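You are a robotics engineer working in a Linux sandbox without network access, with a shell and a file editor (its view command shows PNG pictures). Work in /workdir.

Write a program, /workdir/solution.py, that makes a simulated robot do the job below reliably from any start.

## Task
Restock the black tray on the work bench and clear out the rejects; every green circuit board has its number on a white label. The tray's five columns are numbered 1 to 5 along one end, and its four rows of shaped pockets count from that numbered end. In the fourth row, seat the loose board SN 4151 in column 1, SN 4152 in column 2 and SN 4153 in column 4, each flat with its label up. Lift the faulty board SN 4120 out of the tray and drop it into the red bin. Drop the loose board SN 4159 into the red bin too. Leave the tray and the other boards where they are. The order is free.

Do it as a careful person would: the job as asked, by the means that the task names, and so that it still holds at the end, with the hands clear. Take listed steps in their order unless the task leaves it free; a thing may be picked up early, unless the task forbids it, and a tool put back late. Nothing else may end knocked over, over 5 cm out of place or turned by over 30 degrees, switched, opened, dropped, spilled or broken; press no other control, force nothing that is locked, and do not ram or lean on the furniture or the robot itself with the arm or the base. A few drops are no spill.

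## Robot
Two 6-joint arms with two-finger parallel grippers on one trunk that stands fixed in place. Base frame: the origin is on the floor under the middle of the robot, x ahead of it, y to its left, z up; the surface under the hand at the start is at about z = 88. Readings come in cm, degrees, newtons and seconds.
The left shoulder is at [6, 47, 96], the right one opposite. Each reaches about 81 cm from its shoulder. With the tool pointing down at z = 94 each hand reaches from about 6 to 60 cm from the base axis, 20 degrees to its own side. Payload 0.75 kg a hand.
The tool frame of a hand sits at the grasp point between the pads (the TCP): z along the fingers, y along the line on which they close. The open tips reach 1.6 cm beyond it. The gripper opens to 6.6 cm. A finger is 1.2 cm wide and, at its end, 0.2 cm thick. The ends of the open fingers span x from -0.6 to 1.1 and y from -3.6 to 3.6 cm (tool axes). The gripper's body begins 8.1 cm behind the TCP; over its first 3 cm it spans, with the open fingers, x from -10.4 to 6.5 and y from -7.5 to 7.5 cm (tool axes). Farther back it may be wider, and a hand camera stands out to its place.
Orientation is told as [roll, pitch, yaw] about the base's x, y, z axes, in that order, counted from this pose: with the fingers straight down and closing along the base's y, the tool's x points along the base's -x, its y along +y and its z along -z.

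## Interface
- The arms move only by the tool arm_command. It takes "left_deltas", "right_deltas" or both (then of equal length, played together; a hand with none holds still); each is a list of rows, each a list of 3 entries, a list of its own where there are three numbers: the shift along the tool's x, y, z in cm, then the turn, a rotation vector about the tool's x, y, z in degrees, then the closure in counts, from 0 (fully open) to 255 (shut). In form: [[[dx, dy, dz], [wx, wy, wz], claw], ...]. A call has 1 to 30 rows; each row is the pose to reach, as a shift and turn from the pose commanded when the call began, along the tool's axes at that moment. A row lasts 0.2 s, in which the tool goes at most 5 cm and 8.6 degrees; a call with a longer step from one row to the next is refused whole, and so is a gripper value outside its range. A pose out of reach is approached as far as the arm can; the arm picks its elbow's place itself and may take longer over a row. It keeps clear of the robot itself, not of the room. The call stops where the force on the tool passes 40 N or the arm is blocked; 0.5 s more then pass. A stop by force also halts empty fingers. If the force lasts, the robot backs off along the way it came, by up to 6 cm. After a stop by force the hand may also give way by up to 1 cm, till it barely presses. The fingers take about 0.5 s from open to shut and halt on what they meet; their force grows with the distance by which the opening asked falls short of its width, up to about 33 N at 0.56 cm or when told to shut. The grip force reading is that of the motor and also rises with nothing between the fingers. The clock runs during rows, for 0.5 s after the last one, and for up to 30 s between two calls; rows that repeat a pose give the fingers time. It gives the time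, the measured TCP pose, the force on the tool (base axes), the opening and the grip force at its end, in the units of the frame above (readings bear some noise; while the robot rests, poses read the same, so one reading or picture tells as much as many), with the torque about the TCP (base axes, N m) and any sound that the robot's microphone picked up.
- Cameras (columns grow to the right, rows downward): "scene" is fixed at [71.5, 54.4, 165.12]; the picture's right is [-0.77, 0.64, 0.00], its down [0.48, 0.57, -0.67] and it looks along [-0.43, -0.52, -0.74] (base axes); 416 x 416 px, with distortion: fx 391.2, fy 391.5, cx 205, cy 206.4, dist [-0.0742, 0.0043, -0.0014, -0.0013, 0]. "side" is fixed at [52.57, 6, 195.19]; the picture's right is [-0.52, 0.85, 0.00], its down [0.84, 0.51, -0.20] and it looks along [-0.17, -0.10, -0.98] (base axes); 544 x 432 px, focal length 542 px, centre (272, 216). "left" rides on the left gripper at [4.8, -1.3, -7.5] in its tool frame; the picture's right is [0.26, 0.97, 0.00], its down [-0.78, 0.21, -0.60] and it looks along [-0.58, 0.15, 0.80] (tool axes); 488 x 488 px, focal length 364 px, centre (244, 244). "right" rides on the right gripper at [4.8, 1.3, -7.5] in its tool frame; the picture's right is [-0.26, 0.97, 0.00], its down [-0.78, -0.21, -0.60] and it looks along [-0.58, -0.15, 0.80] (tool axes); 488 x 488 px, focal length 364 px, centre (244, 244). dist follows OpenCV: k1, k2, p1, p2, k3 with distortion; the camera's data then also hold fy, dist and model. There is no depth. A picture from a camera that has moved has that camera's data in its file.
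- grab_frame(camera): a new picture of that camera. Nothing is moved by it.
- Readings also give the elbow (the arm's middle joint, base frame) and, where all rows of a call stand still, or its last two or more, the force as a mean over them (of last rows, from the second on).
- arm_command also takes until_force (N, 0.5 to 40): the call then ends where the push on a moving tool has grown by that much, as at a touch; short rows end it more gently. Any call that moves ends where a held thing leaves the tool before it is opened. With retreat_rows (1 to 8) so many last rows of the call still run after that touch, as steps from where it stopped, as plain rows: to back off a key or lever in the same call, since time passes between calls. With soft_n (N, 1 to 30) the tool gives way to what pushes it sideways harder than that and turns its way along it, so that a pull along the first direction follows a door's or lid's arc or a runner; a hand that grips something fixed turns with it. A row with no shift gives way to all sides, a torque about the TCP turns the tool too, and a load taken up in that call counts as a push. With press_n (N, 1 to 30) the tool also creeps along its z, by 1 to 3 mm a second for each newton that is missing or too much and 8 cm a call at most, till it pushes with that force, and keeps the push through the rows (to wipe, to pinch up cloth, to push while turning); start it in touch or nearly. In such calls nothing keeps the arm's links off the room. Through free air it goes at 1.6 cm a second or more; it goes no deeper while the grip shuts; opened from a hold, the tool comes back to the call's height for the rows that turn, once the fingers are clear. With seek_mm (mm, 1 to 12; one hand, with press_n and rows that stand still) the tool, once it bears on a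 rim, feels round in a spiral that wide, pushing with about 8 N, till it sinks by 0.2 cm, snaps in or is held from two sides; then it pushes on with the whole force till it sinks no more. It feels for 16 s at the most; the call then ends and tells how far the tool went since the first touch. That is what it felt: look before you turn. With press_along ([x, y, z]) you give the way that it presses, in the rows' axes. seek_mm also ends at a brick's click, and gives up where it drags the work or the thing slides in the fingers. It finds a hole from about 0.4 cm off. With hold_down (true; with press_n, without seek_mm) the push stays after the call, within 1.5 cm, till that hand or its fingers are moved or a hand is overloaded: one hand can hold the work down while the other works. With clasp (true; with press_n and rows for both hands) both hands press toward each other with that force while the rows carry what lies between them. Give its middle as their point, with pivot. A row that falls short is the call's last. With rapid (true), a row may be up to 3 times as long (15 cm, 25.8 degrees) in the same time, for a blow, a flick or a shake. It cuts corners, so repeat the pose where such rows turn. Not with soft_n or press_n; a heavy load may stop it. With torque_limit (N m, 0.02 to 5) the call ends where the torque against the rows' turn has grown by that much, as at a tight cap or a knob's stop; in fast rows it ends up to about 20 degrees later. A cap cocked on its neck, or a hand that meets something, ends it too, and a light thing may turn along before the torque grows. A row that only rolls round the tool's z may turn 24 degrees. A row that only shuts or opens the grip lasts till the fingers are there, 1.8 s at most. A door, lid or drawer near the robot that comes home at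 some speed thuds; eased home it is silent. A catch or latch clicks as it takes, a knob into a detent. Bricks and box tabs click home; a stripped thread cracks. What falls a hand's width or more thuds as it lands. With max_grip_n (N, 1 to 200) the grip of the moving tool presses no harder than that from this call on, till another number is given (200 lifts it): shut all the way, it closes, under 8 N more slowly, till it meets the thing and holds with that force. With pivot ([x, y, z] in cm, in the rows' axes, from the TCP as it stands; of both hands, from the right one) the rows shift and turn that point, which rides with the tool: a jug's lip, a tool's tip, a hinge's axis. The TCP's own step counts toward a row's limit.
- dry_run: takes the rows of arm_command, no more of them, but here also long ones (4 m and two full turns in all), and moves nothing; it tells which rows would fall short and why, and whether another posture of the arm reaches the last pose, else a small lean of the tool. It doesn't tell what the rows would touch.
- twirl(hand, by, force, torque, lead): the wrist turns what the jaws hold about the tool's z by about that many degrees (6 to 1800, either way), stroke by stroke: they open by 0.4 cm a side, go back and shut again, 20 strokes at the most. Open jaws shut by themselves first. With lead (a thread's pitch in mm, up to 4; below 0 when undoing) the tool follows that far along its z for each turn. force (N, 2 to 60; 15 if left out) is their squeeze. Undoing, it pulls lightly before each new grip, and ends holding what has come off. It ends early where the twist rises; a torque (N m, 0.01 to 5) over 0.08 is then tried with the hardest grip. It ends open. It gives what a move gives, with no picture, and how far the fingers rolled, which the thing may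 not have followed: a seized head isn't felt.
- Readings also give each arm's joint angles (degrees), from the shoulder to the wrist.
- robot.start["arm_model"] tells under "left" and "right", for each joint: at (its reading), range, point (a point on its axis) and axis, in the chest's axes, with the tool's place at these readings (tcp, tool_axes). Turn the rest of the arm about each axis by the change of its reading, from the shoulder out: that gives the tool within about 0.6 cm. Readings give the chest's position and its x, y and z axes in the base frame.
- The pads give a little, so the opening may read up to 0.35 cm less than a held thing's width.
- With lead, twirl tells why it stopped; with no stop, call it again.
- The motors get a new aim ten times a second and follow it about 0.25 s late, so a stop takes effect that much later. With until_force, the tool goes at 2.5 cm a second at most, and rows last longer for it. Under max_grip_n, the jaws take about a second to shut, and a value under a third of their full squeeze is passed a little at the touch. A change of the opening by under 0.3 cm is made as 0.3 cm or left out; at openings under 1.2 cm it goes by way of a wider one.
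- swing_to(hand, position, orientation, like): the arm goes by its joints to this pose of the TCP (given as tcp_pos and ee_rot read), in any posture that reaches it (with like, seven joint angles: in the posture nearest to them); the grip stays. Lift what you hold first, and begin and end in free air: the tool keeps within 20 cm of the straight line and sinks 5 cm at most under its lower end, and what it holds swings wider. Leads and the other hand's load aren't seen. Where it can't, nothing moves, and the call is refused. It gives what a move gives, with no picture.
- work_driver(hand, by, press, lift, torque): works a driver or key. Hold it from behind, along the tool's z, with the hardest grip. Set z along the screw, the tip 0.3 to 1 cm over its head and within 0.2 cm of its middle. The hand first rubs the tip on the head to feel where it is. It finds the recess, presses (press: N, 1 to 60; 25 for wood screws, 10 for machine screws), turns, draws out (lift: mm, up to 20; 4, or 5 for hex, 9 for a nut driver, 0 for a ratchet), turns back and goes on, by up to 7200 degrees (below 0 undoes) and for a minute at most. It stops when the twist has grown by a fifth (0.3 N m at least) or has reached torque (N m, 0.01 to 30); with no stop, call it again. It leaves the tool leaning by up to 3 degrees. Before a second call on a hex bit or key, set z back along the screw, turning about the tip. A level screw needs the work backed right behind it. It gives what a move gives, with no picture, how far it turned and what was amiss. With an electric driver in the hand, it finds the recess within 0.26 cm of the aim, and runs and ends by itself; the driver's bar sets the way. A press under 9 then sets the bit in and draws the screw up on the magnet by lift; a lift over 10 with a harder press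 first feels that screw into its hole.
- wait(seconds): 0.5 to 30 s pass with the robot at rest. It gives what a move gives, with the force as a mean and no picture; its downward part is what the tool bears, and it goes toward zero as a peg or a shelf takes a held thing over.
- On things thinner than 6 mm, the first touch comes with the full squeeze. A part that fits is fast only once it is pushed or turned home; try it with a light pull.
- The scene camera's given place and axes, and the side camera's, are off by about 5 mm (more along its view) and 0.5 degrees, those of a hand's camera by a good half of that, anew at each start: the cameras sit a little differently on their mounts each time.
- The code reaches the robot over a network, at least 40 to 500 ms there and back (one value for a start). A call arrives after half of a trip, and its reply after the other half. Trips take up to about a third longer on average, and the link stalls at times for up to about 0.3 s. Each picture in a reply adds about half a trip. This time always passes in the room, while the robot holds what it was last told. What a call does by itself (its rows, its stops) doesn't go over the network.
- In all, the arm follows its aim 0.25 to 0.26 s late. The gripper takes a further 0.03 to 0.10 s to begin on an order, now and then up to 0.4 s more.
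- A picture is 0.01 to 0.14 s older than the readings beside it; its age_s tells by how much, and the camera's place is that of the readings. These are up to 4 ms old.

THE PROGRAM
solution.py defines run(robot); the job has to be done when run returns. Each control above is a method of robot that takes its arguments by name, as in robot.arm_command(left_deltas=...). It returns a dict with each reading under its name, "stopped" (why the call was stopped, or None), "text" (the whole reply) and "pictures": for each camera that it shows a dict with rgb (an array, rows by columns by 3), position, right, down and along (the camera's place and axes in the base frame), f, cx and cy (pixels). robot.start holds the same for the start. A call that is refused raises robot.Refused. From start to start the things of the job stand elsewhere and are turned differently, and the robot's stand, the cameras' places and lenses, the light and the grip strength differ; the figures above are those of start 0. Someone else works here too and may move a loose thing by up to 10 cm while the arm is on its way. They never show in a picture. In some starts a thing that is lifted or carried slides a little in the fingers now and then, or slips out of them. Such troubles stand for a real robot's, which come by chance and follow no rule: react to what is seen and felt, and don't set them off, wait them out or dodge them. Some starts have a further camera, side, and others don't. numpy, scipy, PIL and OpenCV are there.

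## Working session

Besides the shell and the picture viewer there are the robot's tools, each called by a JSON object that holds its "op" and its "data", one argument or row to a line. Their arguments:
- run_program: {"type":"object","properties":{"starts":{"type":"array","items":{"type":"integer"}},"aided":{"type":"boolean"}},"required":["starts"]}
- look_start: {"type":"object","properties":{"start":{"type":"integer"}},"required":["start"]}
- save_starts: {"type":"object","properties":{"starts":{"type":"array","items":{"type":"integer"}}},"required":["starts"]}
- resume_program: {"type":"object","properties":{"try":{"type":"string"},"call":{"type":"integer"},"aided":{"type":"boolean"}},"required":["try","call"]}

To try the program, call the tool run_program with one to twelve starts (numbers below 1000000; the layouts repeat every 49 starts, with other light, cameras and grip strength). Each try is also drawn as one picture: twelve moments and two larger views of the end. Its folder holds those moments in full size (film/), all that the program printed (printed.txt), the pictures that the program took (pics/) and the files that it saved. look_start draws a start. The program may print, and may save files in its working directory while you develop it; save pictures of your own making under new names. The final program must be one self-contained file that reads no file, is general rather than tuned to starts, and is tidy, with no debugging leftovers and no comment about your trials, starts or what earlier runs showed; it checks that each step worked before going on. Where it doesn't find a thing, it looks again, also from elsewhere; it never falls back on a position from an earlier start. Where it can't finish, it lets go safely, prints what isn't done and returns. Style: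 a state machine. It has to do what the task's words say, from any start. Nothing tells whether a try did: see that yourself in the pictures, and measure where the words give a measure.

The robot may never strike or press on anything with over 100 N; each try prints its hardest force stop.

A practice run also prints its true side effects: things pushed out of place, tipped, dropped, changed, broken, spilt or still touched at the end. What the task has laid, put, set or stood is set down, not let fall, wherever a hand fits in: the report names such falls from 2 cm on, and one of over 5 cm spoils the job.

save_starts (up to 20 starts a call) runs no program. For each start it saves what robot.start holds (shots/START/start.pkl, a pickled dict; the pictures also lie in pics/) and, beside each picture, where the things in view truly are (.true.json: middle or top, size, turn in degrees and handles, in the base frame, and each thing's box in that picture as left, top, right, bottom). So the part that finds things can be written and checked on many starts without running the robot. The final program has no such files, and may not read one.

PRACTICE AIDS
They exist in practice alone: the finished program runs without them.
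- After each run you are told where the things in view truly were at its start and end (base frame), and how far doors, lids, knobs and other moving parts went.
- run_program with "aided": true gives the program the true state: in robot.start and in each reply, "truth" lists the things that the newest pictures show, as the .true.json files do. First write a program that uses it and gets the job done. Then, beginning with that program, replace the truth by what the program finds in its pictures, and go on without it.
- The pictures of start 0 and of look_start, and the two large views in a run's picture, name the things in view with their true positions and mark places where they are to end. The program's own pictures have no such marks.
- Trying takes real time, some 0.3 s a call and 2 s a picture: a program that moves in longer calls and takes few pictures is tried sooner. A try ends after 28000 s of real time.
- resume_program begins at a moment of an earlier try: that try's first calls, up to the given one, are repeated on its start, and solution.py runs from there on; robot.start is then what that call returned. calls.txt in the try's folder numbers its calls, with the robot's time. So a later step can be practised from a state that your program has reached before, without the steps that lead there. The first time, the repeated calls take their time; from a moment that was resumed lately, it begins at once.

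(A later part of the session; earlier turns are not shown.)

{"op": "run_program", "data": {
  "starts": [40,41,42,43,44,45,46,47,48,217,222,231]
}}

```text
start 40: the program ran to its end; ended at 603 s after 280 calls; force stops 0; side effects: none; picture: runs/024_start40/film.png
truly, at the start (base frame, cm): circuit board middle [42.8, -26.2, 88.7], turned -86.0 degrees; bench tray pocket D1 top [32.6, -13.7, 91.1], turned 90.0 degrees; circuit board middle [28.3, -28.6, 88.7], turned -110.0 degrees; bench tray pocket D2 top [32.6, -6.4, 91.1], turned 90.0 degrees; circuit board middle [42.0, 27.0, 88.7], turned 90.0 degrees; bench tray pocket D4 top [32.6, 8.3, 91.1], turned 90.0 degrees; circuit board middle [32.6, 15.7, 91.8], turned 90.0 degrees; rework bin middle [28.4, 42.8, 91.0], turned 82.0 degrees; circuit board middle [42.0, 36.0, 88.7], turned 90.0 degrees; circuit board middle [32.6, 1.0, 91.8], turned 90.0 degrees; circuit board middle [43.9, -6.4, 91.8], turned 90.0 degrees; circuit board middle [43.8, 15.7, 91.8], turned 90.0 degrees; circuit board middle [43.8, 8.4, 91.8], turned 90.0 degrees; bench tray middle [50.0, 1.0, 91.7], turned 90.0 degrees; tester power switch middle [54.7, 31.0, 96.6], turned to 0.0 degrees (shut 0.0, open 90.0); circuit board middle [55.0, 1.0, 91.8], turned 90.0 degrees
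truly, at the end (base frame, cm): circuit board middle [32.6, -13.6, 91.8], turned 90.0 degrees; bench tray pocket D1 top [32.5, -13.7, 91.1], turned 90.0 degrees; circuit board middle [32.6, -6.3, 91.8], turned 90.0 degrees; bench tray pocket D2 top [32.5, -6.4, 91.1], turned 90.0 degrees; circuit board middle [32.6, 8.4, 91.8], turned 90.0 degrees; bench tray pocket D4 top [32.5, 8.3, 91.1], turned 90.0 degrees; circuit board middle [28.2, 43.2, 90.2], turned 172.0 degrees; rework bin middle [28.4, 42.8, 91.0], turned 82.0 degrees; circuit board middle [28.3, 43.2, 89.1], turned 172.0 degrees; white near button middle [29.4, -48.0, 90.4], slid to -0.0 (shut 0.0, open 0.4); drive switch middle [39.5, -48.5, 90.9], turned to 0.0 degrees (shut 0.0, open 90.0); black far button middle [29.4, -53.0, 90.4], slid to -0.0 (shut 0.0, open 0.4); clamp switch middle [39.5, -56.0, 90.9], turned to 0.0 degrees (shut 0.0, open 90.0); green start button middle [54.5, 49.0, 96.1], slid to -0.0 (shut 0.0, open 0.4); tester power switch middle [54.7, 31.0, 96.6], turned to 0.0 degrees (shut 0.0, open 90.0); circuit board middle [43.7, 15.7, 91.8], turned 90.0 degrees
truly, parts that move: tester power switch turns from 0 (shut) to 90 (open) degrees: 0 at the start, 0 to 0 on the way, 0 at the end; green start button slides from 0 (shut) to 4 (open) mm: -0 at the start, -0 to -0 on the way, -0 at the end; white near button slides from 0 (shut) to 4 (open) mm: -0 at the start, -0 to -0 on the way, -0 at the end; drive switch turns from 0 (shut) to 90 (open) degrees: 0 at the start, 0 to 0 on the way, 0 at the end; black far button slides from 0 (shut) to 4 (open) mm: -0 at the start, -0 to -0 on the way, -0 at the end; clamp switch turns from 0 (shut) to 90 (open) degrees: 0 at the start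, 0 to 0 on the way, 0 at the end
The job is done.

start 41: the program ran to its end; ended at 637 s after 341 calls; force stops 0; side effects: none; picture: runs/024_start41/film.png
truly, at the start (base frame, cm): circuit board middle [44.3, -36.5, 88.7], turned 67.0 degrees; bench tray pocket D1 top [32.6, -15.2, 91.1], turned 90.0 degrees; circuit board middle [30.7, -42.9, 88.7], turned 78.0 degrees; bench tray pocket D2 top [32.6, -7.9, 91.2], turned 90.0 degrees; circuit board middle [42.0, 25.5, 88.7], turned 90.0 degrees; bench tray pocket D4 top [32.6, 6.8, 91.3], turned 90.0 degrees; circuit board middle [32.6, 14.2, 92.0], turned 90.0 degrees; rework bin middle [29.5, 30.5, 91.0], turned -90.0 degrees; circuit board middle [42.0, 34.5, 88.7], turned 90.0 degrees; circuit board middle [32.6, -0.5, 91.9], turned 89.0 degrees; circuit board middle [43.8, 14.1, 92.0], turned 90.0 degrees; circuit board middle [43.9, -7.9, 91.9], turned 90.0 degrees; circuit board middle [43.8, 6.8, 92.0], turned 90.0 degrees; tester power switch middle [54.7, 26.0, 96.6], turned to 0.0 degrees (shut 0.0, open 90.0); circuit board middle [55.0, 14.1, 92.0], turned 90.0 degrees; bench tray middle [50.0, -0.5, 91.9], turned 90.0 degrees
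truly, at the end (base frame, cm): circuit board middle [32.6, -15.2, 91.8], turned 90.0 degrees; bench tray pocket D1 top [32.6, -15.2, 91.1], turned 90.0 degrees; circuit board middle [32.7, -7.9, 91.9], turned 89.0 degrees; bench tray pocket D2 top [32.6, -7.9, 91.2], turned 90.0 degrees; circuit board middle [32.7, 6.8, 92.0], turned 90.0 degrees; bench tray pocket D4 top [32.6, 6.8, 91.3], turned 90.0 degrees; circuit board middle [29.7, 31.1, 89.1], turned 179.0 degrees; rework bin middle [29.5, 30.5, 91.0], turned -90.0 degrees; circuit board middle [29.5, 29.7, 90.2], turned -1.0 degrees; white near button middle [29.4, -53.0, 90.4], slid to -0.0 (shut 0.0, open 0.4); drive switch middle [39.5, -53.5, 90.9], turned to 0.0 degrees (shut 0.0, open 90.0); black far button middle [29.4, -58.0, 90.4], slid to -0.0 (shut 0.0, open 0.4); green start button middle [54.5, 44.0, 96.1], slid to -0.0 (shut 0.0, open 0.4); clamp switch middle [39.5, -61.0, 90.9], turned to 0.0 degrees (shut 0.0, open 90.0); tester power switch middle [54.7, 26.0, 96.6], turned to 0.0 degrees (shut 0.0, open 90.0); red stop button middle [30.5, -69.5, 91.8], slid to 0.0 (shut 0.0, open 0.7)
truly, parts that move: tester power switch turns from 0 (shut) to 90 (open) degrees: 0 at the start, 0 to 0 on the way, 0 at the end; green start button slides from 0 (shut) to 4 (open) mm: -0 at the start, -0 to -0 on the way, -0 at the end; white near button slides from 0 (shut) to 4 (open) mm: -0 at the start, -0 to -0 on the way, -0 at the end; drive switch turns from 0 (shut) to 90 (open) degrees: 0 at the start, 0 to 0 on the way, 0 at the end; black far button slides from 0 (shut) to 4 (open) mm: -0 at the start, -0 to -0 on the way, -0 at the end; clamp switch turns from 0 (shut) to 90 (open) degrees: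 0 at the start, 0 to 0 on the way, 0 at the end; red stop button slides from 0 (shut) to 7 (open) mm: 0 at the start, 0 to 0 on the way, 0 at the end
Setback in carry_to_pocket: the left arm was stopped: stopped in row 5 (left hand): the held thing left the tool; the commanded pose is now the measured one
Setback in take: the board is out of sight
The job is done.

start 42: the program ran to its end; ended at 544 s after 284 calls; force stops 0; side effects: none; picture: runs/024_start42/film.png
truly, at the start (base frame, cm): circuit board middle [51.1, -32.7, 88.7], turned 155.0 degrees; bench tray pocket D1 top [40.8, -16.7, 91.1], turned 90.0 degrees; circuit board middle [39.5, -33.1, 88.7], turned 116.0 degrees; bench tray pocket D2 top [40.8, -9.4, 91.1], turned 90.0 degrees; circuit board middle [50.2, 24.0, 88.7], turned 90.0 degrees; bench tray pocket D4 top [40.8, 5.3, 91.1], turned 90.0 degrees; circuit board middle [40.8, 12.7, 91.8], turned 90.0 degrees; rework bin middle [36.8, 35.7, 91.0], turned 96.0 degrees; circuit board middle [50.2, 33.0, 88.7], turned 90.0 degrees; circuit board middle [40.8, -2.0, 91.8], turned 90.0 degrees; circuit board middle [52.0, -9.4, 91.8], turned 90.0 degrees; circuit board middle [52.0, 5.3, 91.8], turned 90.0 degrees; circuit board middle [52.0, 12.7, 91.8], turned 90.0 degrees; bench tray middle [58.2, -2.0, 91.7], turned 90.0 degrees; circuit board middle [63.2, -2.0, 91.8], turned 90.0 degrees; circuit board middle [63.2, -16.7, 91.8], turned 89.0 degrees
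truly, at the end (base frame, cm): circuit board middle [40.6, -16.8, 91.8], turned 90.0 degrees; bench tray pocket D1 top [40.6, -16.8, 91.1], turned 90.0 degrees; circuit board middle [40.6, -9.4, 91.8], turned 89.0 degrees; bench tray pocket D2 top [40.6, -9.4, 91.1], turned 90.0 degrees; circuit board middle [40.7, 5.2, 91.8], turned 90.0 degrees; bench tray pocket D4 top [40.6, 5.3, 91.1], turned 90.0 degrees; circuit board middle [36.7, 36.2, 90.2], turned -174.0 degrees; rework bin middle [36.8, 35.7, 91.0], turned 96.0 degrees; circuit board middle [36.7, 34.9, 89.1], turned 6.0 degrees; white near button middle [34.4, -48.0, 90.4], slid to -0.0 (shut 0.0, open 0.4); black far button middle [34.4, -53.0, 90.4], slid to -0.0 (shut 0.0, open 0.4); drive switch middle [44.5, -48.5, 90.9], turned to 0.0 degrees (shut 0.0, open 90.0); clamp switch middle [44.5, -56.0, 90.9], turned to 0.0 degrees (shut 0.0, open 90.0); red stop button middle [35.5, -64.5, 91.8], slid to 0.0 (shut 0.0, open 0.7); green start button middle [59.5, 49.0, 96.1], slid to -0.0 (shut 0.0, open 0.4); tester power switch middle [59.7, 31.0, 96.6], turned to 0.0 degrees (shut 0.0, open 90.0)
truly, parts that move: green start button slides from 0 (shut) to 4 (open) mm: -0 at the start, -0 to -0 on the way, -0 at the end; tester power switch turns from 0 (shut) to 90 (open) degrees: 0 at the start, 0 to 0 on the way, 0 at the end; white near button slides from 0 (shut) to 4 (open) mm: -0 at the start, -0 to -0 on the way, -0 at the end; drive switch turns from 0 (shut) to 90 (open) degrees: 0 at the start, 0 to 0 on the way, 0 at the end; black far button slides from 0 (shut) to 4 (open) mm: -0 at the start, -0 to -0 on the way, -0 at the end; clamp switch turns from 0 (shut) to 90 (open) degrees: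 0 at the start, 0 to 0 on the way, 0 at the end; red stop button slides from 0 (shut) to 7 (open) mm: 0 at the start, 0 to 0 on the way, 0 at the end
The job is done.

start 43: the program ran to its end; ended at 644 s after 338 calls; force stops 0; side effects: none; picture: runs/024_start43/film.png
truly, at the start (base frame, cm): circuit board middle [53.2, -28.3, 88.7], turned 75.0 degrees; bench tray pocket D1 top [40.2, -16.7, 91.1], turned 90.0 degrees; circuit board middle [50.4, -37.0, 88.7], turned -89.0 degrees; bench tray pocket D2 top [40.2, -9.4, 91.1], turned 90.0 degrees; circuit board middle [49.6, 24.0, 88.7], turned 90.0 degrees; bench tray pocket D4 top [40.2, 5.3, 91.1], turned 90.0 degrees; circuit board middle [40.2, 12.7, 91.8], turned 90.0 degrees; rework bin middle [35.7, 34.8, 91.0], turned -88.0 degrees; circuit board middle [49.6, 33.0, 88.7], turned 90.0 degrees; circuit board middle [40.2, -2.0, 91.8], turned 90.0 degrees; circuit board middle [51.5, -9.4, 91.8], turned 90.0 degrees; circuit board middle [51.4, 12.7, 91.8], turned 90.0 degrees; circuit board middle [51.4, 5.4, 91.8], turned 90.0 degrees; bench tray middle [57.6, -2.0, 91.7], turned 90.0 degrees; circuit board middle [62.6, -2.0, 91.8], turned 90.0 degrees; circuit board middle [62.6, -16.7, 91.8], turned 89.0 degrees
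truly, at the end (base frame, cm): circuit board middle [40.2, -16.7, 91.8], turned 90.0 degrees; bench tray pocket D1 top [40.2, -16.7, 91.1], turned 90.0 degrees; circuit board middle [40.2, -9.5, 91.8], turned 90.0 degrees; bench tray pocket D2 top [40.2, -9.3, 91.1], turned 90.0 degrees; circuit board middle [40.4, 5.3, 91.8], turned 90.0 degrees; bench tray pocket D4 top [40.2, 5.4, 91.1], turned 90.0 degrees; circuit board middle [35.6, 35.6, 90.3], turned -177.0 degrees; rework bin middle [35.7, 34.8, 91.0], turned -88.0 degrees; circuit board middle [35.5, 36.0, 89.1], turned 176.0 degrees; white near button middle [34.4, -48.0, 90.4], slid to -0.0 (shut 0.0, open 0.4); black far button middle [34.4, -53.0, 90.4], slid to -0.0 (shut 0.0, open 0.4); drive switch middle [44.5, -48.5, 90.9], turned to 0.0 degrees (shut 0.0, open 90.0); clamp switch middle [44.5, -56.0, 90.9], turned to 0.0 degrees (shut 0.0, open 90.0); red stop button middle [35.5, -64.5, 91.8], slid to 0.0 (shut 0.0, open 0.7); green start button middle [59.5, 49.0, 96.1], slid to -0.0 (shut 0.0, open 0.4); tester power switch middle [59.7, 31.0, 96.6], turned to 0.0 degrees (shut 0.0, open 90.0)
truly, parts that move: green start button slides from 0 (shut) to 4 (open) mm: -0 at the start, -0 to -0 on the way, -0 at the end; tester power switch turns from 0 (shut) to 90 (open) degrees: 0 at the start, 0 to 0 on the way, 0 at the end; white near button slides from 0 (shut) to 4 (open) mm: -0 at the start, -0 to -0 on the way, -0 at the end; drive switch turns from 0 (shut) to 90 (open) degrees: 0 at the start, 0 to 0 on the way, 0 at the end; black far button slides from 0 (shut) to 4 (open) mm: -0 at the start, -0 to -0 on the way, -0 at the end; clamp switch turns from 0 (shut) to 90 (open) degrees: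 0 at the start, 0 to 0 on the way, 0 at the end; red stop button slides from 0 (shut) to 7 (open) mm: 0 at the start, 0 to 0 on the way, 0 at the end
Setback in line_up: the left arm was stopped: stopped in row 6 (left hand): the held thing left the tool; the commanded pose is now the measured one
Setback in carry_to_pocket: the right arm was stopped: stopped in row 19 (right hand): the held thing left the tool; the commanded pose is now the measured one
The job is done.

start 44: the program ran to its end; ended at 654 s after 305 calls; force stops 0; side effects: none; picture: runs/024_start44/film.png
truly, at the start (base frame, cm): circuit board middle [56.5, -33.0, 88.7], turned -91.0 degrees; bench tray pocket D1 top [42.6, -14.5, 91.1], turned 90.0 degrees; circuit board middle [39.5, -29.4, 88.7], turned -48.0 degrees; bench tray pocket D2 top [42.6, -7.2, 91.1], turned 90.0 degrees; circuit board middle [52.0, 26.2, 88.7], turned 90.0 degrees; bench tray pocket D4 top [42.6, 7.5, 91.1], turned 90.0 degrees; circuit board middle [42.6, 14.9, 91.8], turned 90.0 degrees; rework bin middle [38.5, 34.3, 91.0], turned 81.0 degrees; circuit board middle [52.0, 35.2, 88.7], turned 90.0 degrees; circuit board middle [42.6, 0.2, 91.8], turned 90.0 degrees; circuit board middle [53.9, -7.2, 91.8], turned 90.0 degrees; circuit board middle [53.8, 14.9, 91.8], turned 90.0 degrees; circuit board middle [53.8, 7.6, 91.8], turned 90.0 degrees; bench tray middle [60.0, 0.2, 91.7], turned 90.0 degrees; circuit board middle [65.0, 0.2, 91.8], turned 90.0 degrees; circuit board middle [65.0, -14.5, 91.8], turned 89.0 degrees
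truly, at the end (base frame, cm): circuit board middle [42.4, -14.5, 91.8], turned 89.0 degrees; bench tray pocket D1 top [42.4, -14.5, 91.1], turned 90.0 degrees; circuit board middle [42.4, -7.1, 91.8], turned 90.0 degrees; bench tray pocket D2 top [42.4, -7.2, 91.1], turned 90.0 degrees; circuit board middle [42.6, 7.5, 91.8], turned 90.0 degrees; bench tray pocket D4 top [42.4, 7.5, 91.1], turned 90.0 degrees; circuit board middle [38.7, 35.3, 90.2], turned 172.0 degrees; rework bin middle [38.5, 34.3, 91.0], turned 81.0 degrees; circuit board middle [38.6, 35.3, 89.1], turned 168.0 degrees; white near button middle [39.4, -43.0, 90.4], slid to -0.0 (shut 0.0, open 0.4); black far button middle [39.4, -48.0, 90.4], slid to -0.0 (shut 0.0, open 0.4); drive switch middle [49.5, -43.5, 90.9], turned to 0.0 degrees (shut 0.0, open 90.0); red stop button middle [40.5, -59.5, 91.8], slid to 0.0 (shut 0.0, open 0.7); clamp switch middle [49.5, -51.0, 90.9], turned to 0.0 degrees (shut 0.0, open 90.0); tester power switch middle [64.7, 36.0, 96.6], turned to 0.0 degrees (shut 0.0, open 90.0); green start button middle [64.5, 54.0, 96.1], slid to -0.0 (shut 0.0, open 0.4)
truly, parts that move: tester power switch turns from 0 (shut) to 90 (open) degrees: 0 at the start, 0 to 0 on the way, 0 at the end; green start button slides from 0 (shut) to 4 (open) mm: -0 at the start, -0 to -0 on the way, -0 at the end; white near button slides from 0 (shut) to 4 (open) mm: -0 at the start, -0 to -0 on the way, -0 at the end; black far button slides from 0 (shut) to 4 (open) mm: -0 at the start, -0 to -0 on the way, -0 at the end; drive switch turns from 0 (shut) to 90 (open) degrees: 0 at the start, 0 to 0 on the way, 0 at the end; red stop button slides from 0 (shut) to 7 (open) mm: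 0 at the start, 0 to 0 on the way, 0 at the end; clamp switch turns from 0 (shut) to 90 (open) degrees: 0 at the start, 0 to 0 on the way, 0 at the end
Setback in take: the board is out of sight
The job is done.

start 45: the program ran to its end; ended at 663 s after 271 calls; force stops 0; side effects: none; picture: runs/024_start45/film.png
truly, at the start (base frame, cm): circuit board middle [45.7, -42.0, 88.7], turned -66.0 degrees; bench tray pocket D1 top [32.6, -29.3, 91.1], turned 90.0 degrees; circuit board middle [32.9, -42.8, 88.7], turned -161.0 degrees; bench tray pocket D2 top [32.6, -22.0, 91.1], turned 90.0 degrees; circuit board middle [42.0, 11.4, 88.7], turned 90.0 degrees; bench tray pocket D4 top [32.6, -7.3, 91.1], turned 90.0 degrees; circuit board middle [32.6, 0.1, 91.8], turned 90.0 degrees; rework bin middle [29.0, 18.2, 91.0], turned 100.0 degrees; circuit board middle [42.0, 20.4, 88.7], turned 90.0 degrees; circuit board middle [32.6, -14.6, 91.8], turned 90.0 degrees; circuit board middle [43.8, -22.0, 91.8], turned 90.0 degrees; green start button middle [54.5, 39.0, 96.1], slid to -0.0 (shut 0.0, open 0.4); circuit board middle [55.0, -29.3, 91.8], turned 89.0 degrees; circuit board middle [43.8, -7.2, 91.8], turned 90.0 degrees; bench tray middle [50.0, -14.6, 91.7], turned 90.0 degrees; circuit board middle [55.0, -14.6, 91.8], turned 90.0 degrees
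truly, at the end (base frame, cm): circuit board middle [32.6, -29.3, 91.8], turned 90.0 degrees; bench tray pocket D1 top [32.6, -29.3, 91.1], turned 90.0 degrees; circuit board middle [32.7, -21.9, 91.8], turned 90.0 degrees; bench tray pocket D2 top [32.6, -22.0, 91.1], turned 90.0 degrees; circuit board middle [32.7, -7.3, 91.8], turned 90.0 degrees; bench tray pocket D4 top [32.6, -7.3, 91.1], turned 90.0 degrees; circuit board middle [29.1, 18.9, 90.3], turned -171.0 degrees; rework bin middle [29.0, 18.2, 91.0], turned 100.0 degrees; circuit board middle [29.0, 17.2, 89.1], turned 9.0 degrees; white near button middle [29.4, -58.0, 90.4], slid to -0.0 (shut 0.0, open 0.4); drive switch middle [39.5, -58.5, 90.9], turned to 0.0 degrees (shut 0.0, open 90.0); green start button middle [54.5, 39.0, 96.1], slid to -0.0 (shut 0.0, open 0.4); black far button middle [29.4, -63.0, 90.4], slid to -0.0 (shut 0.0, open 0.4); circuit board middle [43.8, -22.0, 91.8], turned 90.0 degrees; clamp switch middle [39.5, -66.0, 90.9], turned to 0.0 degrees (shut 0.0, open 90.0); circuit board middle [55.0, -29.3, 91.8], turned 89.0 degrees
truly, parts that move: green start button slides from 0 (shut) to 4 (open) mm: -0 at the start, -0 to -0 on the way, -0 at the end; tester power switch turns from 0 (shut) to 90 (open) degrees: 0 at the start, 0 to 0 on the way, 0 at the end; white near button slides from 0 (shut) to 4 (open) mm: -0 at the start, -0 to -0 on the way, -0 at the end; drive switch turns from 0 (shut) to 90 (open) degrees: 0 at the start, 0 to 0 on the way, 0 at the end; black far button slides from 0 (shut) to 4 (open) mm: -0 at the start, -0 to -0 on the way, -0 at the end; clamp switch turns from 0 (shut) to 90 (open) degrees: 0 at the start, 0 to 0 on the way,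 0 at the end
The job is done.

start 46: the program ran to its end; ended at 950 s after 462 calls; force stops 0; side effects: none; picture: runs/024_start46/film.png
truly, at the start (base frame, cm): circuit board middle [50.8, -38.0, 88.7], turned 0.0 degrees; bench tray pocket D1 top [41.6, -16.7, 91.1], turned 90.0 degrees; circuit board middle [37.1, -39.5, 88.7], turned -123.0 degrees; bench tray pocket D2 top [41.6, -9.4, 91.1], turned 90.0 degrees; circuit board middle [51.0, 24.0, 88.7], turned 90.0 degrees; bench tray pocket D4 top [41.6, 5.3, 91.1], turned 90.0 degrees; circuit board middle [41.6, 12.7, 91.8], turned 90.0 degrees; rework bin middle [34.7, 33.6, 91.0], turned 17.0 degrees; circuit board middle [51.0, 33.0, 88.7], turned 90.0 degrees; circuit board middle [41.6, -2.0, 91.8], turned 90.0 degrees; circuit board middle [52.8, 12.7, 91.8], turned 90.0 degrees; circuit board middle [52.8, 5.4, 91.8], turned 90.0 degrees; circuit board middle [52.9, -9.4, 91.8], turned 90.0 degrees; bench tray middle [59.0, -2.0, 91.7], turned 90.0 degrees; tester power switch middle [59.7, 31.0, 96.6], turned to 0.0 degrees (shut 0.0, open 90.0); circuit board middle [64.0, 12.7, 91.8], turned 90.0 degrees
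truly, at the end (base frame, cm): circuit board middle [41.6, -16.5, 91.8], turned 90.0 degrees; bench tray pocket D1 top [41.5, -16.7, 91.1], turned 90.0 degrees; circuit board middle [41.6, -9.2, 91.8], turned 90.0 degrees; bench tray pocket D2 top [41.5, -9.3, 91.1], turned 90.0 degrees; circuit board middle [41.7, 5.3, 91.8], turned 90.0 degrees; bench tray pocket D4 top [41.5, 5.4, 91.1], turned 90.0 degrees; circuit board middle [35.3, 33.6, 90.3], turned 108.0 degrees; rework bin middle [34.7, 33.6, 91.0], turned 18.0 degrees; circuit board middle [35.8, 33.9, 89.1], turned 108.0 degrees; white near button middle [34.4, -48.0, 90.4], slid to -0.0 (shut 0.0, open 0.4); black far button middle [34.4, -53.0, 90.4], slid to -0.0 (shut 0.0, open 0.4); drive switch middle [44.5, -48.5, 90.9], turned to 0.0 degrees (shut 0.0, open 90.0); clamp switch middle [44.5, -56.0, 90.9], turned to 0.0 degrees (shut 0.0, open 90.0); red stop button middle [35.5, -64.5, 91.8], slid to 0.0 (shut 0.0, open 0.7); green start button middle [59.5, 49.0, 96.1], slid to -0.0 (shut 0.0, open 0.4); tester power switch middle [59.7, 31.0, 96.6], turned to 0.0 degrees (shut 0.0, open 90.0)
truly, parts that move: tester power switch turns from 0 (shut) to 90 (open) degrees: 0 at the start, 0 to 0 on the way, 0 at the end; green start button slides from 0 (shut) to 4 (open) mm: -0 at the start, -0 to -0 on the way, -0 at the end; white near button slides from 0 (shut) to 4 (open) mm: -0 at the start, -0 to -0 on the way, -0 at the end; black far button slides from 0 (shut) to 4 (open) mm: -0 at the start, -0 to -0 on the way, -0 at the end; drive switch turns from 0 (shut) to 90 (open) degrees: 0 at the start, 0 to 0 on the way, 0 at the end; clamp switch turns from 0 (shut) to 90 (open) degrees: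 0 at the start, 0 to 0 on the way, 0 at the end; red stop button slides from 0 (shut) to 7 (open) mm: 0 at the start, 0 to 0 on the way, 0 at the end; red air valve turns from 0 (shut) to 90 (open) degrees: 0 at the start, 0 to 0 on the way, 0 at the end
Setback in take: something is in the right hand's way
Setback in take: something is in the right hand's way
Setback in insert: something is in the right hand's way
Setback in insert: something is in the right hand's way
Setback in insert: something is in the right hand's way
Setback in insert: something is in the right hand's way
The job is done.

start 47: the program ran to its end; ended at 587 s after 282 calls; force stops 0; side effects: none; picture: runs/024_start47/film.png
truly, at the start (base frame, cm): circuit board middle [43.0, -22.3, 88.7], turned 90.0 degrees; bench tray pocket D1 top [32.6, -11.0, 91.1], turned 90.0 degrees; circuit board middle [29.1, -32.5, 88.7], turned 21.0 degrees; bench tray pocket D2 top [32.6, -3.7, 91.1], turned 90.0 degrees; circuit board middle [42.0, 29.7, 88.7], turned 90.0 degrees; bench tray pocket D4 top [32.6, 11.0, 91.1], turned 90.0 degrees; circuit board middle [32.6, 18.4, 91.8], turned 90.0 degrees; rework bin middle [28.4, 37.3, 91.0], turned -93.0 degrees; circuit board middle [42.0, 38.7, 88.7], turned 90.0 degrees; white near button middle [29.4, -48.0, 90.4], slid to -0.0 (shut 0.0, open 0.4); black far button middle [29.4, -53.0, 90.4], slid to -0.0 (shut 0.0, open 0.4); drive switch middle [39.5, -48.5, 90.9], turned to 0.0 degrees (shut 0.0, open 90.0); circuit board middle [43.8, 18.4, 91.8], turned 90.0 degrees; clamp switch middle [39.5, -56.0, 90.9], turned to 0.0 degrees (shut 0.0, open 90.0); circuit board middle [43.8, 11.1, 91.8], turned 90.0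 degrees; circuit board middle [32.6, 3.7, 91.8], turned 90.0 degrees
truly, at the end (base frame, cm): circuit board middle [32.6, -10.9, 91.8], turned 90.0 degrees; bench tray pocket D1 top [32.6, -11.0, 91.1], turned 90.0 degrees; circuit board middle [32.6, -3.5, 91.8], turned 90.0 degrees; bench tray pocket D2 top [32.6, -3.6, 91.1], turned 90.0 degrees; circuit board middle [32.6, 11.0, 91.8], turned 90.0 degrees; bench tray pocket D4 top [32.6, 11.1, 91.1], turned 90.0 degrees; circuit board middle [28.4, 37.5, 90.2], turned 176.0 degrees; rework bin middle [28.4, 37.3, 91.0], turned -94.0 degrees; circuit board middle [28.3, 36.1, 89.1], turned -5.0 degrees; white near button middle [29.4, -48.0, 90.4], slid to -0.0 (shut 0.0, open 0.4); drive switch middle [39.5, -48.5, 90.9], turned to 0.0 degrees (shut 0.0, open 90.0); black far button middle [29.4, -53.0, 90.4], slid to -0.0 (shut 0.0, open 0.4); clamp switch middle [39.5, -56.0, 90.9], turned to 0.0 degrees (shut 0.0, open 90.0); green start button middle [54.5, 49.0, 96.1], slid to -0.0 (shut 0.0, open 0.4); tester power switch middle [54.7, 31.0, 96.6], turned to 0.0 degrees (shut 0.0, open 90.0); red stop button middle [30.5, -64.5, 91.8], slid to 0.0 (shut 0.0, open 0.7)
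truly, parts that move: white near button slides from 0 (shut) to 4 (open) mm: -0 at the start, -0 to -0 on the way, -0 at the end; black far button slides from 0 (shut) to 4 (open) mm: -0 at the start, -0 to -0 on the way, -0 at the end; drive switch turns from 0 (shut) to 90 (open) degrees: 0 at the start, 0 to 0 on the way, 0 at the end; clamp switch turns from 0 (shut) to 90 (open) degrees: 0 at the start, 0 to 0 on the way, 0 at the end; green start button slides from 0 (shut) to 4 (open) mm: -0 at the start, -0 to -0 on the way, -0 at the end; tester power switch turns from 0 (shut) to 90 (open) degrees: 0 at the start, 0 to 0 on the way, 0 at the end; red stop button slides from 0 (shut) to 7 (open) mm: 0 at the start, 0 to 0 on the way, 0 at the end
The job is done.

start 48: the program ran to its end; ended at 807 s after 322 calls; force stops 0; side effects: none; picture: runs/024_start48/film.png
truly, at the start (base frame, cm): circuit board middle [40.1, -29.1, 88.7], turned -96.0 degrees; bench tray pocket D1 top [32.6, -18.0, 91.1], turned 90.0 degrees; circuit board middle [31.1, -40.8, 88.7], turned -63.0 degrees; bench tray pocket D2 top [32.6, -10.7, 91.1], turned 90.0 degrees; circuit board middle [42.0, 22.7, 88.7], turned 90.0 degrees; bench tray pocket D4 top [32.6, 4.0, 91.1], turned 90.0 degrees; circuit board middle [32.6, 11.4, 91.8], turned 90.0 degrees; rework bin middle [29.5, 36.5, 91.0], turned -86.0 degrees; circuit board middle [42.0, 31.7, 88.7], turned 90.0 degrees; circuit board middle [32.6, -3.3, 91.8], turned 90.0 degrees; circuit board middle [43.8, -10.7, 91.8], turned 90.0 degrees; circuit board middle [43.8, 11.4, 91.8], turned 90.0 degrees; circuit board middle [43.8, 4.1, 91.8], turned 90.0 degrees; bench tray middle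 [50.0, -3.3, 91.7], turned 90.0 degrees; circuit board middle [55.0, -3.3, 91.8], turned 90.0 degrees; circuit board middle [55.0, 11.4, 91.8], turned 90.0 degrees
truly, at the end (base frame, cm): circuit board middle [32.6, -18.1, 91.8], turned 90.0 degrees; bench tray pocket D1 top [32.6, -18.0, 91.1], turned 90.0 degrees; circuit board middle [32.6, -10.6, 91.8], turned 89.0 degrees; bench tray pocket D2 top [32.6, -10.7, 91.1], turned 90.0 degrees; circuit board middle [32.7, 4.0, 91.8], turned 90.0 degrees; bench tray pocket D4 top [32.6, 4.0, 91.1], turned 90.0 degrees; circuit board middle [29.4, 37.3, 90.2], turned -177.0 degrees; rework bin middle [29.5, 36.5, 91.0], turned -86.0 degrees; circuit board middle [29.3, 37.1, 89.1], turned -177.0 degrees; white near button middle [29.4, -53.0, 90.4], slid to -0.0 (shut 0.0, open 0.4); drive switch middle [39.5, -53.5, 90.9], turned to 0.0 degrees (shut 0.0, open 90.0); black far button middle [29.4, -58.0, 90.4], slid to -0.0 (shut 0.0, open 0.4); green start button middle [54.5, 44.0, 96.1], slid to -0.0 (shut 0.0, open 0.4); clamp switch middle [39.5, -61.0, 90.9], turned to 0.0 degrees (shut 0.0, open 90.0); tester power switch middle [54.7, 26.0, 96.6], turned to 0.0 degrees (shut 0.0, open 90.0); circuit board middle [55.0, -18.0, 91.8], turned 89.0 degrees
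truly, parts that move: green start button slides from 0 (shut) to 4 (open) mm: -0 at the start, -0 to -0 on the way, -0 at the end; tester power switch turns from 0 (shut) to 90 (open) degrees: 0 at the start, 0 to 0 on the way, 0 at the end; white near button slides from 0 (shut) to 4 (open) mm: -0 at the start, -0 to -0 on the way, -0 at the end; drive switch turns from 0 (shut) to 90 (open) degrees: 0 at the start, 0 to 0 on the way, 0 at the end; black far button slides from 0 (shut) to 4 (open) mm: -0 at the start, -0 to -0 on the way, -0 at the end; clamp switch turns from 0 (shut) to 90 (open) degrees: 0 at the start, 0 to 0 on the way, 0 at the end; red stop button slides from 0 (shut) to 7 (open) mm: 0 at the start, 0 to 0 on the way, 0 at the end
Setback in carry_to_pocket: the right arm was stopped: stopped in row 11 (right hand): the held thing left the tool; the commanded pose is now the measured one
The job is done.

start 217: the program ran to its end; ended at 616 s after 281 calls; force stops 0; side effects: none; picture: runs/024_start217/film.png
truly, at the start (base frame, cm): circuit board middle [50.8, -23.0, 88.7], turned 90.0 degrees; bench tray pocket D1 top [40.4, -11.7, 91.1], turned 90.0 degrees; circuit board middle [37.0, -30.6, 88.7], turned 50.0 degrees; bench tray pocket D2 top [40.4, -4.4, 91.1], turned 90.0 degrees; circuit board middle [49.8, 29.0, 88.7], turned 90.0 degrees; bench tray pocket D4 top [40.4, 10.3, 91.1], turned 90.0 degrees; circuit board middle [40.4, 17.7, 91.8], turned 90.0 degrees; rework bin middle [37.3, 34.0, 91.0], turned -90.0 degrees; circuit board middle [49.8, 38.0, 88.7], turned 90.0 degrees; circuit board middle [40.4, 3.0, 91.8], turned 90.0 degrees; circuit board middle [51.6, 17.7, 91.8], turned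 90.0 degrees; circuit board middle [51.6, 10.4, 91.8], turned 90.0 degrees; circuit board middle [51.7, -4.4, 91.8], turned 90.0 degrees; circuit board middle [62.8, 17.7, 91.8], turned 90.0 degrees; bench tray middle [57.8, 3.0, 91.7], turned 90.0 degrees; circuit board middle [62.8, 10.4, 91.8], turned 90.0 degrees
truly, at the end (base frame, cm): circuit board middle [40.4, -11.7, 91.8], turned 90.0 degrees; bench tray pocket D1 top [40.3, -11.7, 91.1], turned 90.0 degrees; circuit board middle [40.4, -4.4, 91.8], turned 90.0 degrees; bench tray pocket D2 top [40.3, -4.4, 91.1], turned 90.0 degrees; circuit board middle [40.4, 10.3, 91.8], turned 90.0 degrees; bench tray pocket D4 top [40.3, 10.3, 91.1], turned 90.0 degrees; circuit board middle [37.4, 34.9, 90.3], turned 179.0 degrees; rework bin middle [37.3, 34.0, 91.0], turned -90.0 degrees; circuit board middle [37.4, 33.1, 89.1], turned -1.0 degrees; white near button middle [39.4, -43.0, 90.4], slid to -0.0 (shut 0.0, open 0.4); black far button middle [39.4, -48.0, 90.4], slid to -0.0 (shut 0.0, open 0.4); drive switch middle [49.5, -43.5, 90.9], turned to 0.0 degrees (shut 0.0, open 90.0); red stop button middle [40.5, -59.5, 91.8], slid to 0.0 (shut 0.0, open 0.7); clamp switch middle [49.5, -51.0, 90.9], turned to 0.0 degrees (shut 0.0, open 90.0); tester power switch middle [64.7, 36.0, 96.6], turned to 0.0 degrees (shut 0.0, open 90.0); circuit board middle [51.5, 17.7, 91.8], turned 90.0 degrees
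truly, parts that move: tester power switch turns from 0 (shut) to 90 (open) degrees: 0 at the start, 0 to 0 on the way, 0 at the end; green start button slides from 0 (shut) to 4 (open) mm: -0 at the start, -0 to -0 on the way, -0 at the end; white near button slides from 0 (shut) to 4 (open) mm: -0 at the start, -0 to -0 on the way, -0 at the end; black far button slides from 0 (shut) to 4 (open) mm: -0 at the start, -0 to -0 on the way, -0 at the end; drive switch turns from 0 (shut) to 90 (open) degrees: 0 at the start, 0 to 0 on the way, 0 at the end; red stop button slides from 0 (shut) to 7 (open) mm: 0 at the start, 0 to 0 on the way, 0 at the end; clamp switch turns from 0 (shut) to 90 (open) degrees: 0 at the start, 0 to 0 on the way, 0 at the end
The job is done.

start 222: the program ran to its end; ended at 763 s after 318 calls; force stops 0; side effects: none; picture: runs/024_start222/film.png
truly, at the start (base frame, cm): circuit board middle [45.1, -32.5, 88.7], turned -65.0 degrees; bench tray pocket D1 top [32.6, -10.2, 91.1], turned 90.0 degrees; circuit board middle [31.6, -26.4, 88.7], turned -71.0 degrees; bench tray pocket D2 top [32.6, -2.9, 91.2], turned 90.0 degrees; circuit board middle [42.0, 30.5, 88.7], turned 90.0 degrees; bench tray pocket D4 top [32.6, 11.8, 91.3], turned 90.0 degrees; circuit board middle [32.6, 19.2, 92.0], turned 90.0 degrees; rework bin middle [29.5, 35.5, 91.0], turned -90.0 degrees; circuit board middle [42.0, 39.5, 88.7], turned 90.0 degrees; circuit board middle [32.6, 4.5, 91.9], turned 90.0 degrees; circuit board middle [43.9, -2.9, 91.9], turned 90.0 degrees; circuit board middle [43.8, 19.2, 92.0], turned 90.0 degrees; circuit board middle [43.8, 11.8, 92.0], turned 90.0 degrees; bench tray middle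 [50.0, 4.5, 91.9], turned 90.0 degrees; circuit board middle [55.0, -10.2, 91.8], turned 89.0 degrees; tester power switch middle [54.7, 31.0, 96.6], turned to 0.0 degrees (shut 0.0, open 90.0)
truly, at the end (base frame, cm): circuit board middle [32.6, -10.2, 91.8], turned 90.0 degrees; bench tray pocket D1 top [32.5, -10.2, 91.1], turned 90.0 degrees; circuit board middle [32.6, -2.9, 91.9], turned 90.0 degrees; bench tray pocket D2 top [32.5, -2.9, 91.2], turned 90.0 degrees; circuit board middle [32.7, 11.8, 92.0], turned 90.0 degrees; bench tray pocket D4 top [32.5, 11.8, 91.3], turned 90.0 degrees; circuit board middle [29.4, 35.5, 90.2], turned -179.0 degrees; rework bin middle [29.5, 35.5, 91.0], turned -90.0 degrees; circuit board middle [29.4, 34.1, 89.1], turned 2.0 degrees; white near button middle [29.4, -48.0, 90.4], slid to -0.0 (shut 0.0, open 0.4); drive switch middle [39.5, -48.5, 90.9], turned to 0.0 degrees (shut 0.0, open 90.0); black far button middle [29.4, -53.0, 90.4], slid to -0.0 (shut 0.0, open 0.4); clamp switch middle [39.5, -56.0, 90.9], turned to 0.0 degrees (shut 0.0, open 90.0); green start button middle [54.5, 49.0, 96.1], slid to -0.0 (shut 0.0, open 0.4); tester power switch middle [54.7, 31.0, 96.6], turned to 0.0 degrees (shut 0.0, open 90.0); red stop button middle [30.5, -64.5, 91.8], slid to 0.0 (shut 0.0, open 0.7)
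truly, parts that move: tester power switch turns from 0 (shut) to 90 (open) degrees: 0 at the start, 0 to 0 on the way, 0 at the end; green start button slides from 0 (shut) to 4 (open) mm: -0 at the start, -0 to -0 on the way, -0 at the end; white near button slides from 0 (shut) to 4 (open) mm: -0 at the start, -0 to -0 on the way, -0 at the end; drive switch turns from 0 (shut) to 90 (open) degrees: 0 at the start, 0 to 0 on the way, 0 at the end; black far button slides from 0 (shut) to 4 (open) mm: -0 at the start, -0 to -0 on the way, -0 at the end; clamp switch turns from 0 (shut) to 90 (open) degrees: 0 at the start, 0 to 0 on the way, 0 at the end; red stop button slides from 0 (shut) to 7 (open) mm: 0 at the start, 0 to 0 on the way, 0 at the end
Setback in approach: the board is no longer where it was
The job is done.

start 231: the program ran to its end; ended at 896 s after 386 calls; force stops 0; side effects: none; picture: runs/024_start231/film.png
truly, at the start (base frame, cm): circuit board middle [45.4, -39.8, 88.7], turned -104.0 degrees; bench tray pocket D1 top [32.6, -24.5, 91.1], turned 90.0 degrees; circuit board middle [27.5, -38.4, 88.7], turned -125.0 degrees; bench tray pocket D2 top [32.6, -17.2, 91.1], turned 90.0 degrees; circuit board middle [42.0, 16.2, 88.7], turned 90.0 degrees; bench tray pocket D4 top [32.6, -2.5, 91.1], turned 90.0 degrees; circuit board middle [32.6, 4.9, 91.8], turned 90.0 degrees; rework bin middle [29.5, 21.2, 91.0], turned -90.0 degrees; circuit board middle [42.0, 25.2, 88.7], turned 90.0 degrees; circuit board middle [43.8, 4.9, 91.8], turned 90.0 degrees; circuit board middle [32.6, -9.8, 91.8], turned 90.0 degrees; circuit board middle [43.8, -2.4, 91.8], turned 90.0 degrees; circuit board middle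 [43.9, -17.2, 91.8], turned 90.0 degrees; circuit board middle [55.0, 4.9, 91.8], turned 90.0 degrees; circuit board middle [55.0, -2.4, 91.8], turned 90.0 degrees; bench tray middle [50.0, -9.8, 91.7], turned 90.0 degrees
truly, at the end (base frame, cm): circuit board middle [32.7, -24.4, 91.8], turned 89.0 degrees; bench tray pocket D1 top [32.6, -24.5, 91.1], turned 90.0 degrees; circuit board middle [32.8, -17.0, 91.8], turned 90.0 degrees; bench tray pocket D2 top [32.6, -17.2, 91.1], turned 90.0 degrees; circuit board middle [32.8, -2.5, 91.8], turned 90.0 degrees; bench tray pocket D4 top [32.6, -2.5, 91.1], turned 90.0 degrees; circuit board middle [29.6, 21.6, 90.2], turned 179.0 degrees; rework bin middle [29.5, 21.2, 91.0], turned -90.0 degrees; circuit board middle [29.6, 20.5, 89.1], turned 2.0 degrees; white near button middle [29.4, -53.0, 90.4], slid to -0.0 (shut 0.0, open 0.4); drive switch middle [39.5, -53.5, 90.9], turned to 0.0 degrees (shut 0.0, open 90.0); black far button middle [29.4, -58.0, 90.4], slid to -0.0 (shut 0.0, open 0.4); green start button middle [54.5, 44.0, 96.1], slid to -0.0 (shut 0.0, open 0.4); clamp switch middle [39.5, -61.0, 90.9], turned to 0.0 degrees (shut 0.0, open 90.0); tester power switch middle [54.7, 26.0, 96.6], turned to 0.0 degrees (shut 0.0, open 90.0); red stop button middle [30.5, -69.5, 91.8], slid to 0.0 (shut 0.0, open 0.7)
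truly, parts that move: tester power switch turns from 0 (shut) to 90 (open) degrees: 0 at the start, 0 to 0 on the way, 0 at the end; green start button slides from 0 (shut) to 4 (open) mm: -0 at the start, -0 to -0 on the way, -0 at the end; white near button slides from 0 (shut) to 4 (open) mm: -0 at the start, -0 to -0 on the way, -0 at the end; drive switch turns from 0 (shut) to 90 (open) degrees: 0 at the start, 0 to 0 on the way, 0 at the end; black far button slides from 0 (shut) to 4 (open) mm: -0 at the start, -0 to -0 on the way, -0 at the end; clamp switch turns from 0 (shut) to 90 (open) degrees: 0 at the start, 0 to 0 on the way, 0 at the end; red stop button slides from 0 (shut) to 7 (open) mm: 0 at the start, 0 to 0 on the way, 0 at the end
Setback in carry_to_pocket: the right arm was stopped: stopped in row 15 (right hand): the held thing left the tool; the commanded pose is now the measured one
Setback in lift: the left arm was stopped: stopped in row 7 (left hand): the held thing left the tool; the commanded pose is now the measured one
The job is done.
```

```bash
cd /workdir && cp solution.py final_024.py && cp -r src src_024; ls runs/024_start46 runs/024_start46/film; head -c 700 runs/024_start46/calls.txt; ls runs/024_start46/pics | wc -l; ls runs/024_start46/pics | grep png | tr '\n' ' ' | cut -c1-2200
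```

```text
runs/024_start46:
calls.txt
film
film.png
pics
printed.txt
solution.py

runs/024_start46/film:
00_0s.png
01_39s.png
02_75s.png
03_130s.png
04_171s.png
05_244s.png
06_307s.png
07_429s.png
08_530s.png
09_728s.png
10_852s.png
11_950s.png
1 5.8 s arm_command
2 11.6 s arm_command
3 13.1 s arm_command
4 13.4 s grab_frame
5 15.3 s arm_command
6 15.5 s grab_frame
7 21.8 s arm_command
8 22.0 s grab_frame
9 27.9 s arm_command
10 28.2 s grab_frame
11 33.2 s arm_command
12 33.5 s grab_frame
13 35.2 s arm_command
14 39.4 s arm_command
15 39.7 s grab_frame
16 42.7 s arm_command
17 43.0 s grab_frame
18 47.8 s arm_command
19 52.4 s arm_command
20 52.7 s grab_frame
21 58.7 s arm_command
22 62.8 s arm_command
23 66.7 s arm_command
24 67.0 s grab_frame
25 71.2 s arm_command
26 75.4 s arm_command
27 75.6 s grab_frame
28 80.3 s arm_command
29 80.6 s grab_frame
30 84.1 s arm_command
31 84.3 s grab_frame
32 89.0 s arm_command
33 93.4 s arm_comm278
000_left.png 000_right.png 000_scene.png 000_side.png 006_left.png 008_right.png 011_left.png 014_left.png 017_left.png 021_left.png 023_left.png 027_left.png 033_right.png 037_right.png 039_right.png 042_right.png 046_right.png 049_right.png 053_left.png 055_left.png 058_left.png 062_left.png 065_left.png 068_left.png 070_left.png 074_left.png 077_left.png 080_left.png 084_left.png 088_left.png 091_left.png 093_left.png 096_left.png 098_left.png 102_left.png 108_left.png 112_left.png 116_left.png 119_left.png 125_left.png 131_left.png 135_left.png 138_left.png 144_left.png 150_right.png 157_right.png 159_right.png 166_right.png 169_right.png 172_right.png 174_right.png 177_right.png 184_right.png 186_right.png 191_right.png 194_right.png 198_right.png 203_right.png 207_right.png 210_right.png 213_right.png 216_right.png 219_right.png 222_right.png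 225_right.png 229_right.png 233_right.png 239_right.png 241_right.png 243_right.png 247_right.png 251_right.png 257_left.png 263_left.png 266_left.png 269_left.png 274_left.png 278_left.png 281_left.png 284_left.png 289_left.png 294_right.png 296_right.png 298_right.png 300_right.png 304_right.png 306_right.png 316_right.png 318_right.png 320_right.png 322_right.png 325_right.png 332_right.png 341_right.png 343_right.png 345_right.png 347_right.png 351_right.png 353_right.png 355_right.png 359_right.png 362_right.png 365_right.png 368_right.png 370_right.png 375_right.png 379_right.png 381_right.png 384_right.png 391_right.png 394_right.png 400_right.png 404_right.png 406_right.png 409_right.png 417_right.png 419_right.png 435_right.png 437_right.png 439_right.png 441_right.png 444_right.png 446_right.png 453_right.png 456_right.png 460_right.png 462_right.png 469_right.png 471_right.png 477_right.png 481_right.png 483_right.png 485_right.png 492_right.png 494_right.png 496_right.png 500_right.png 503_right.png 509_left.png 
```

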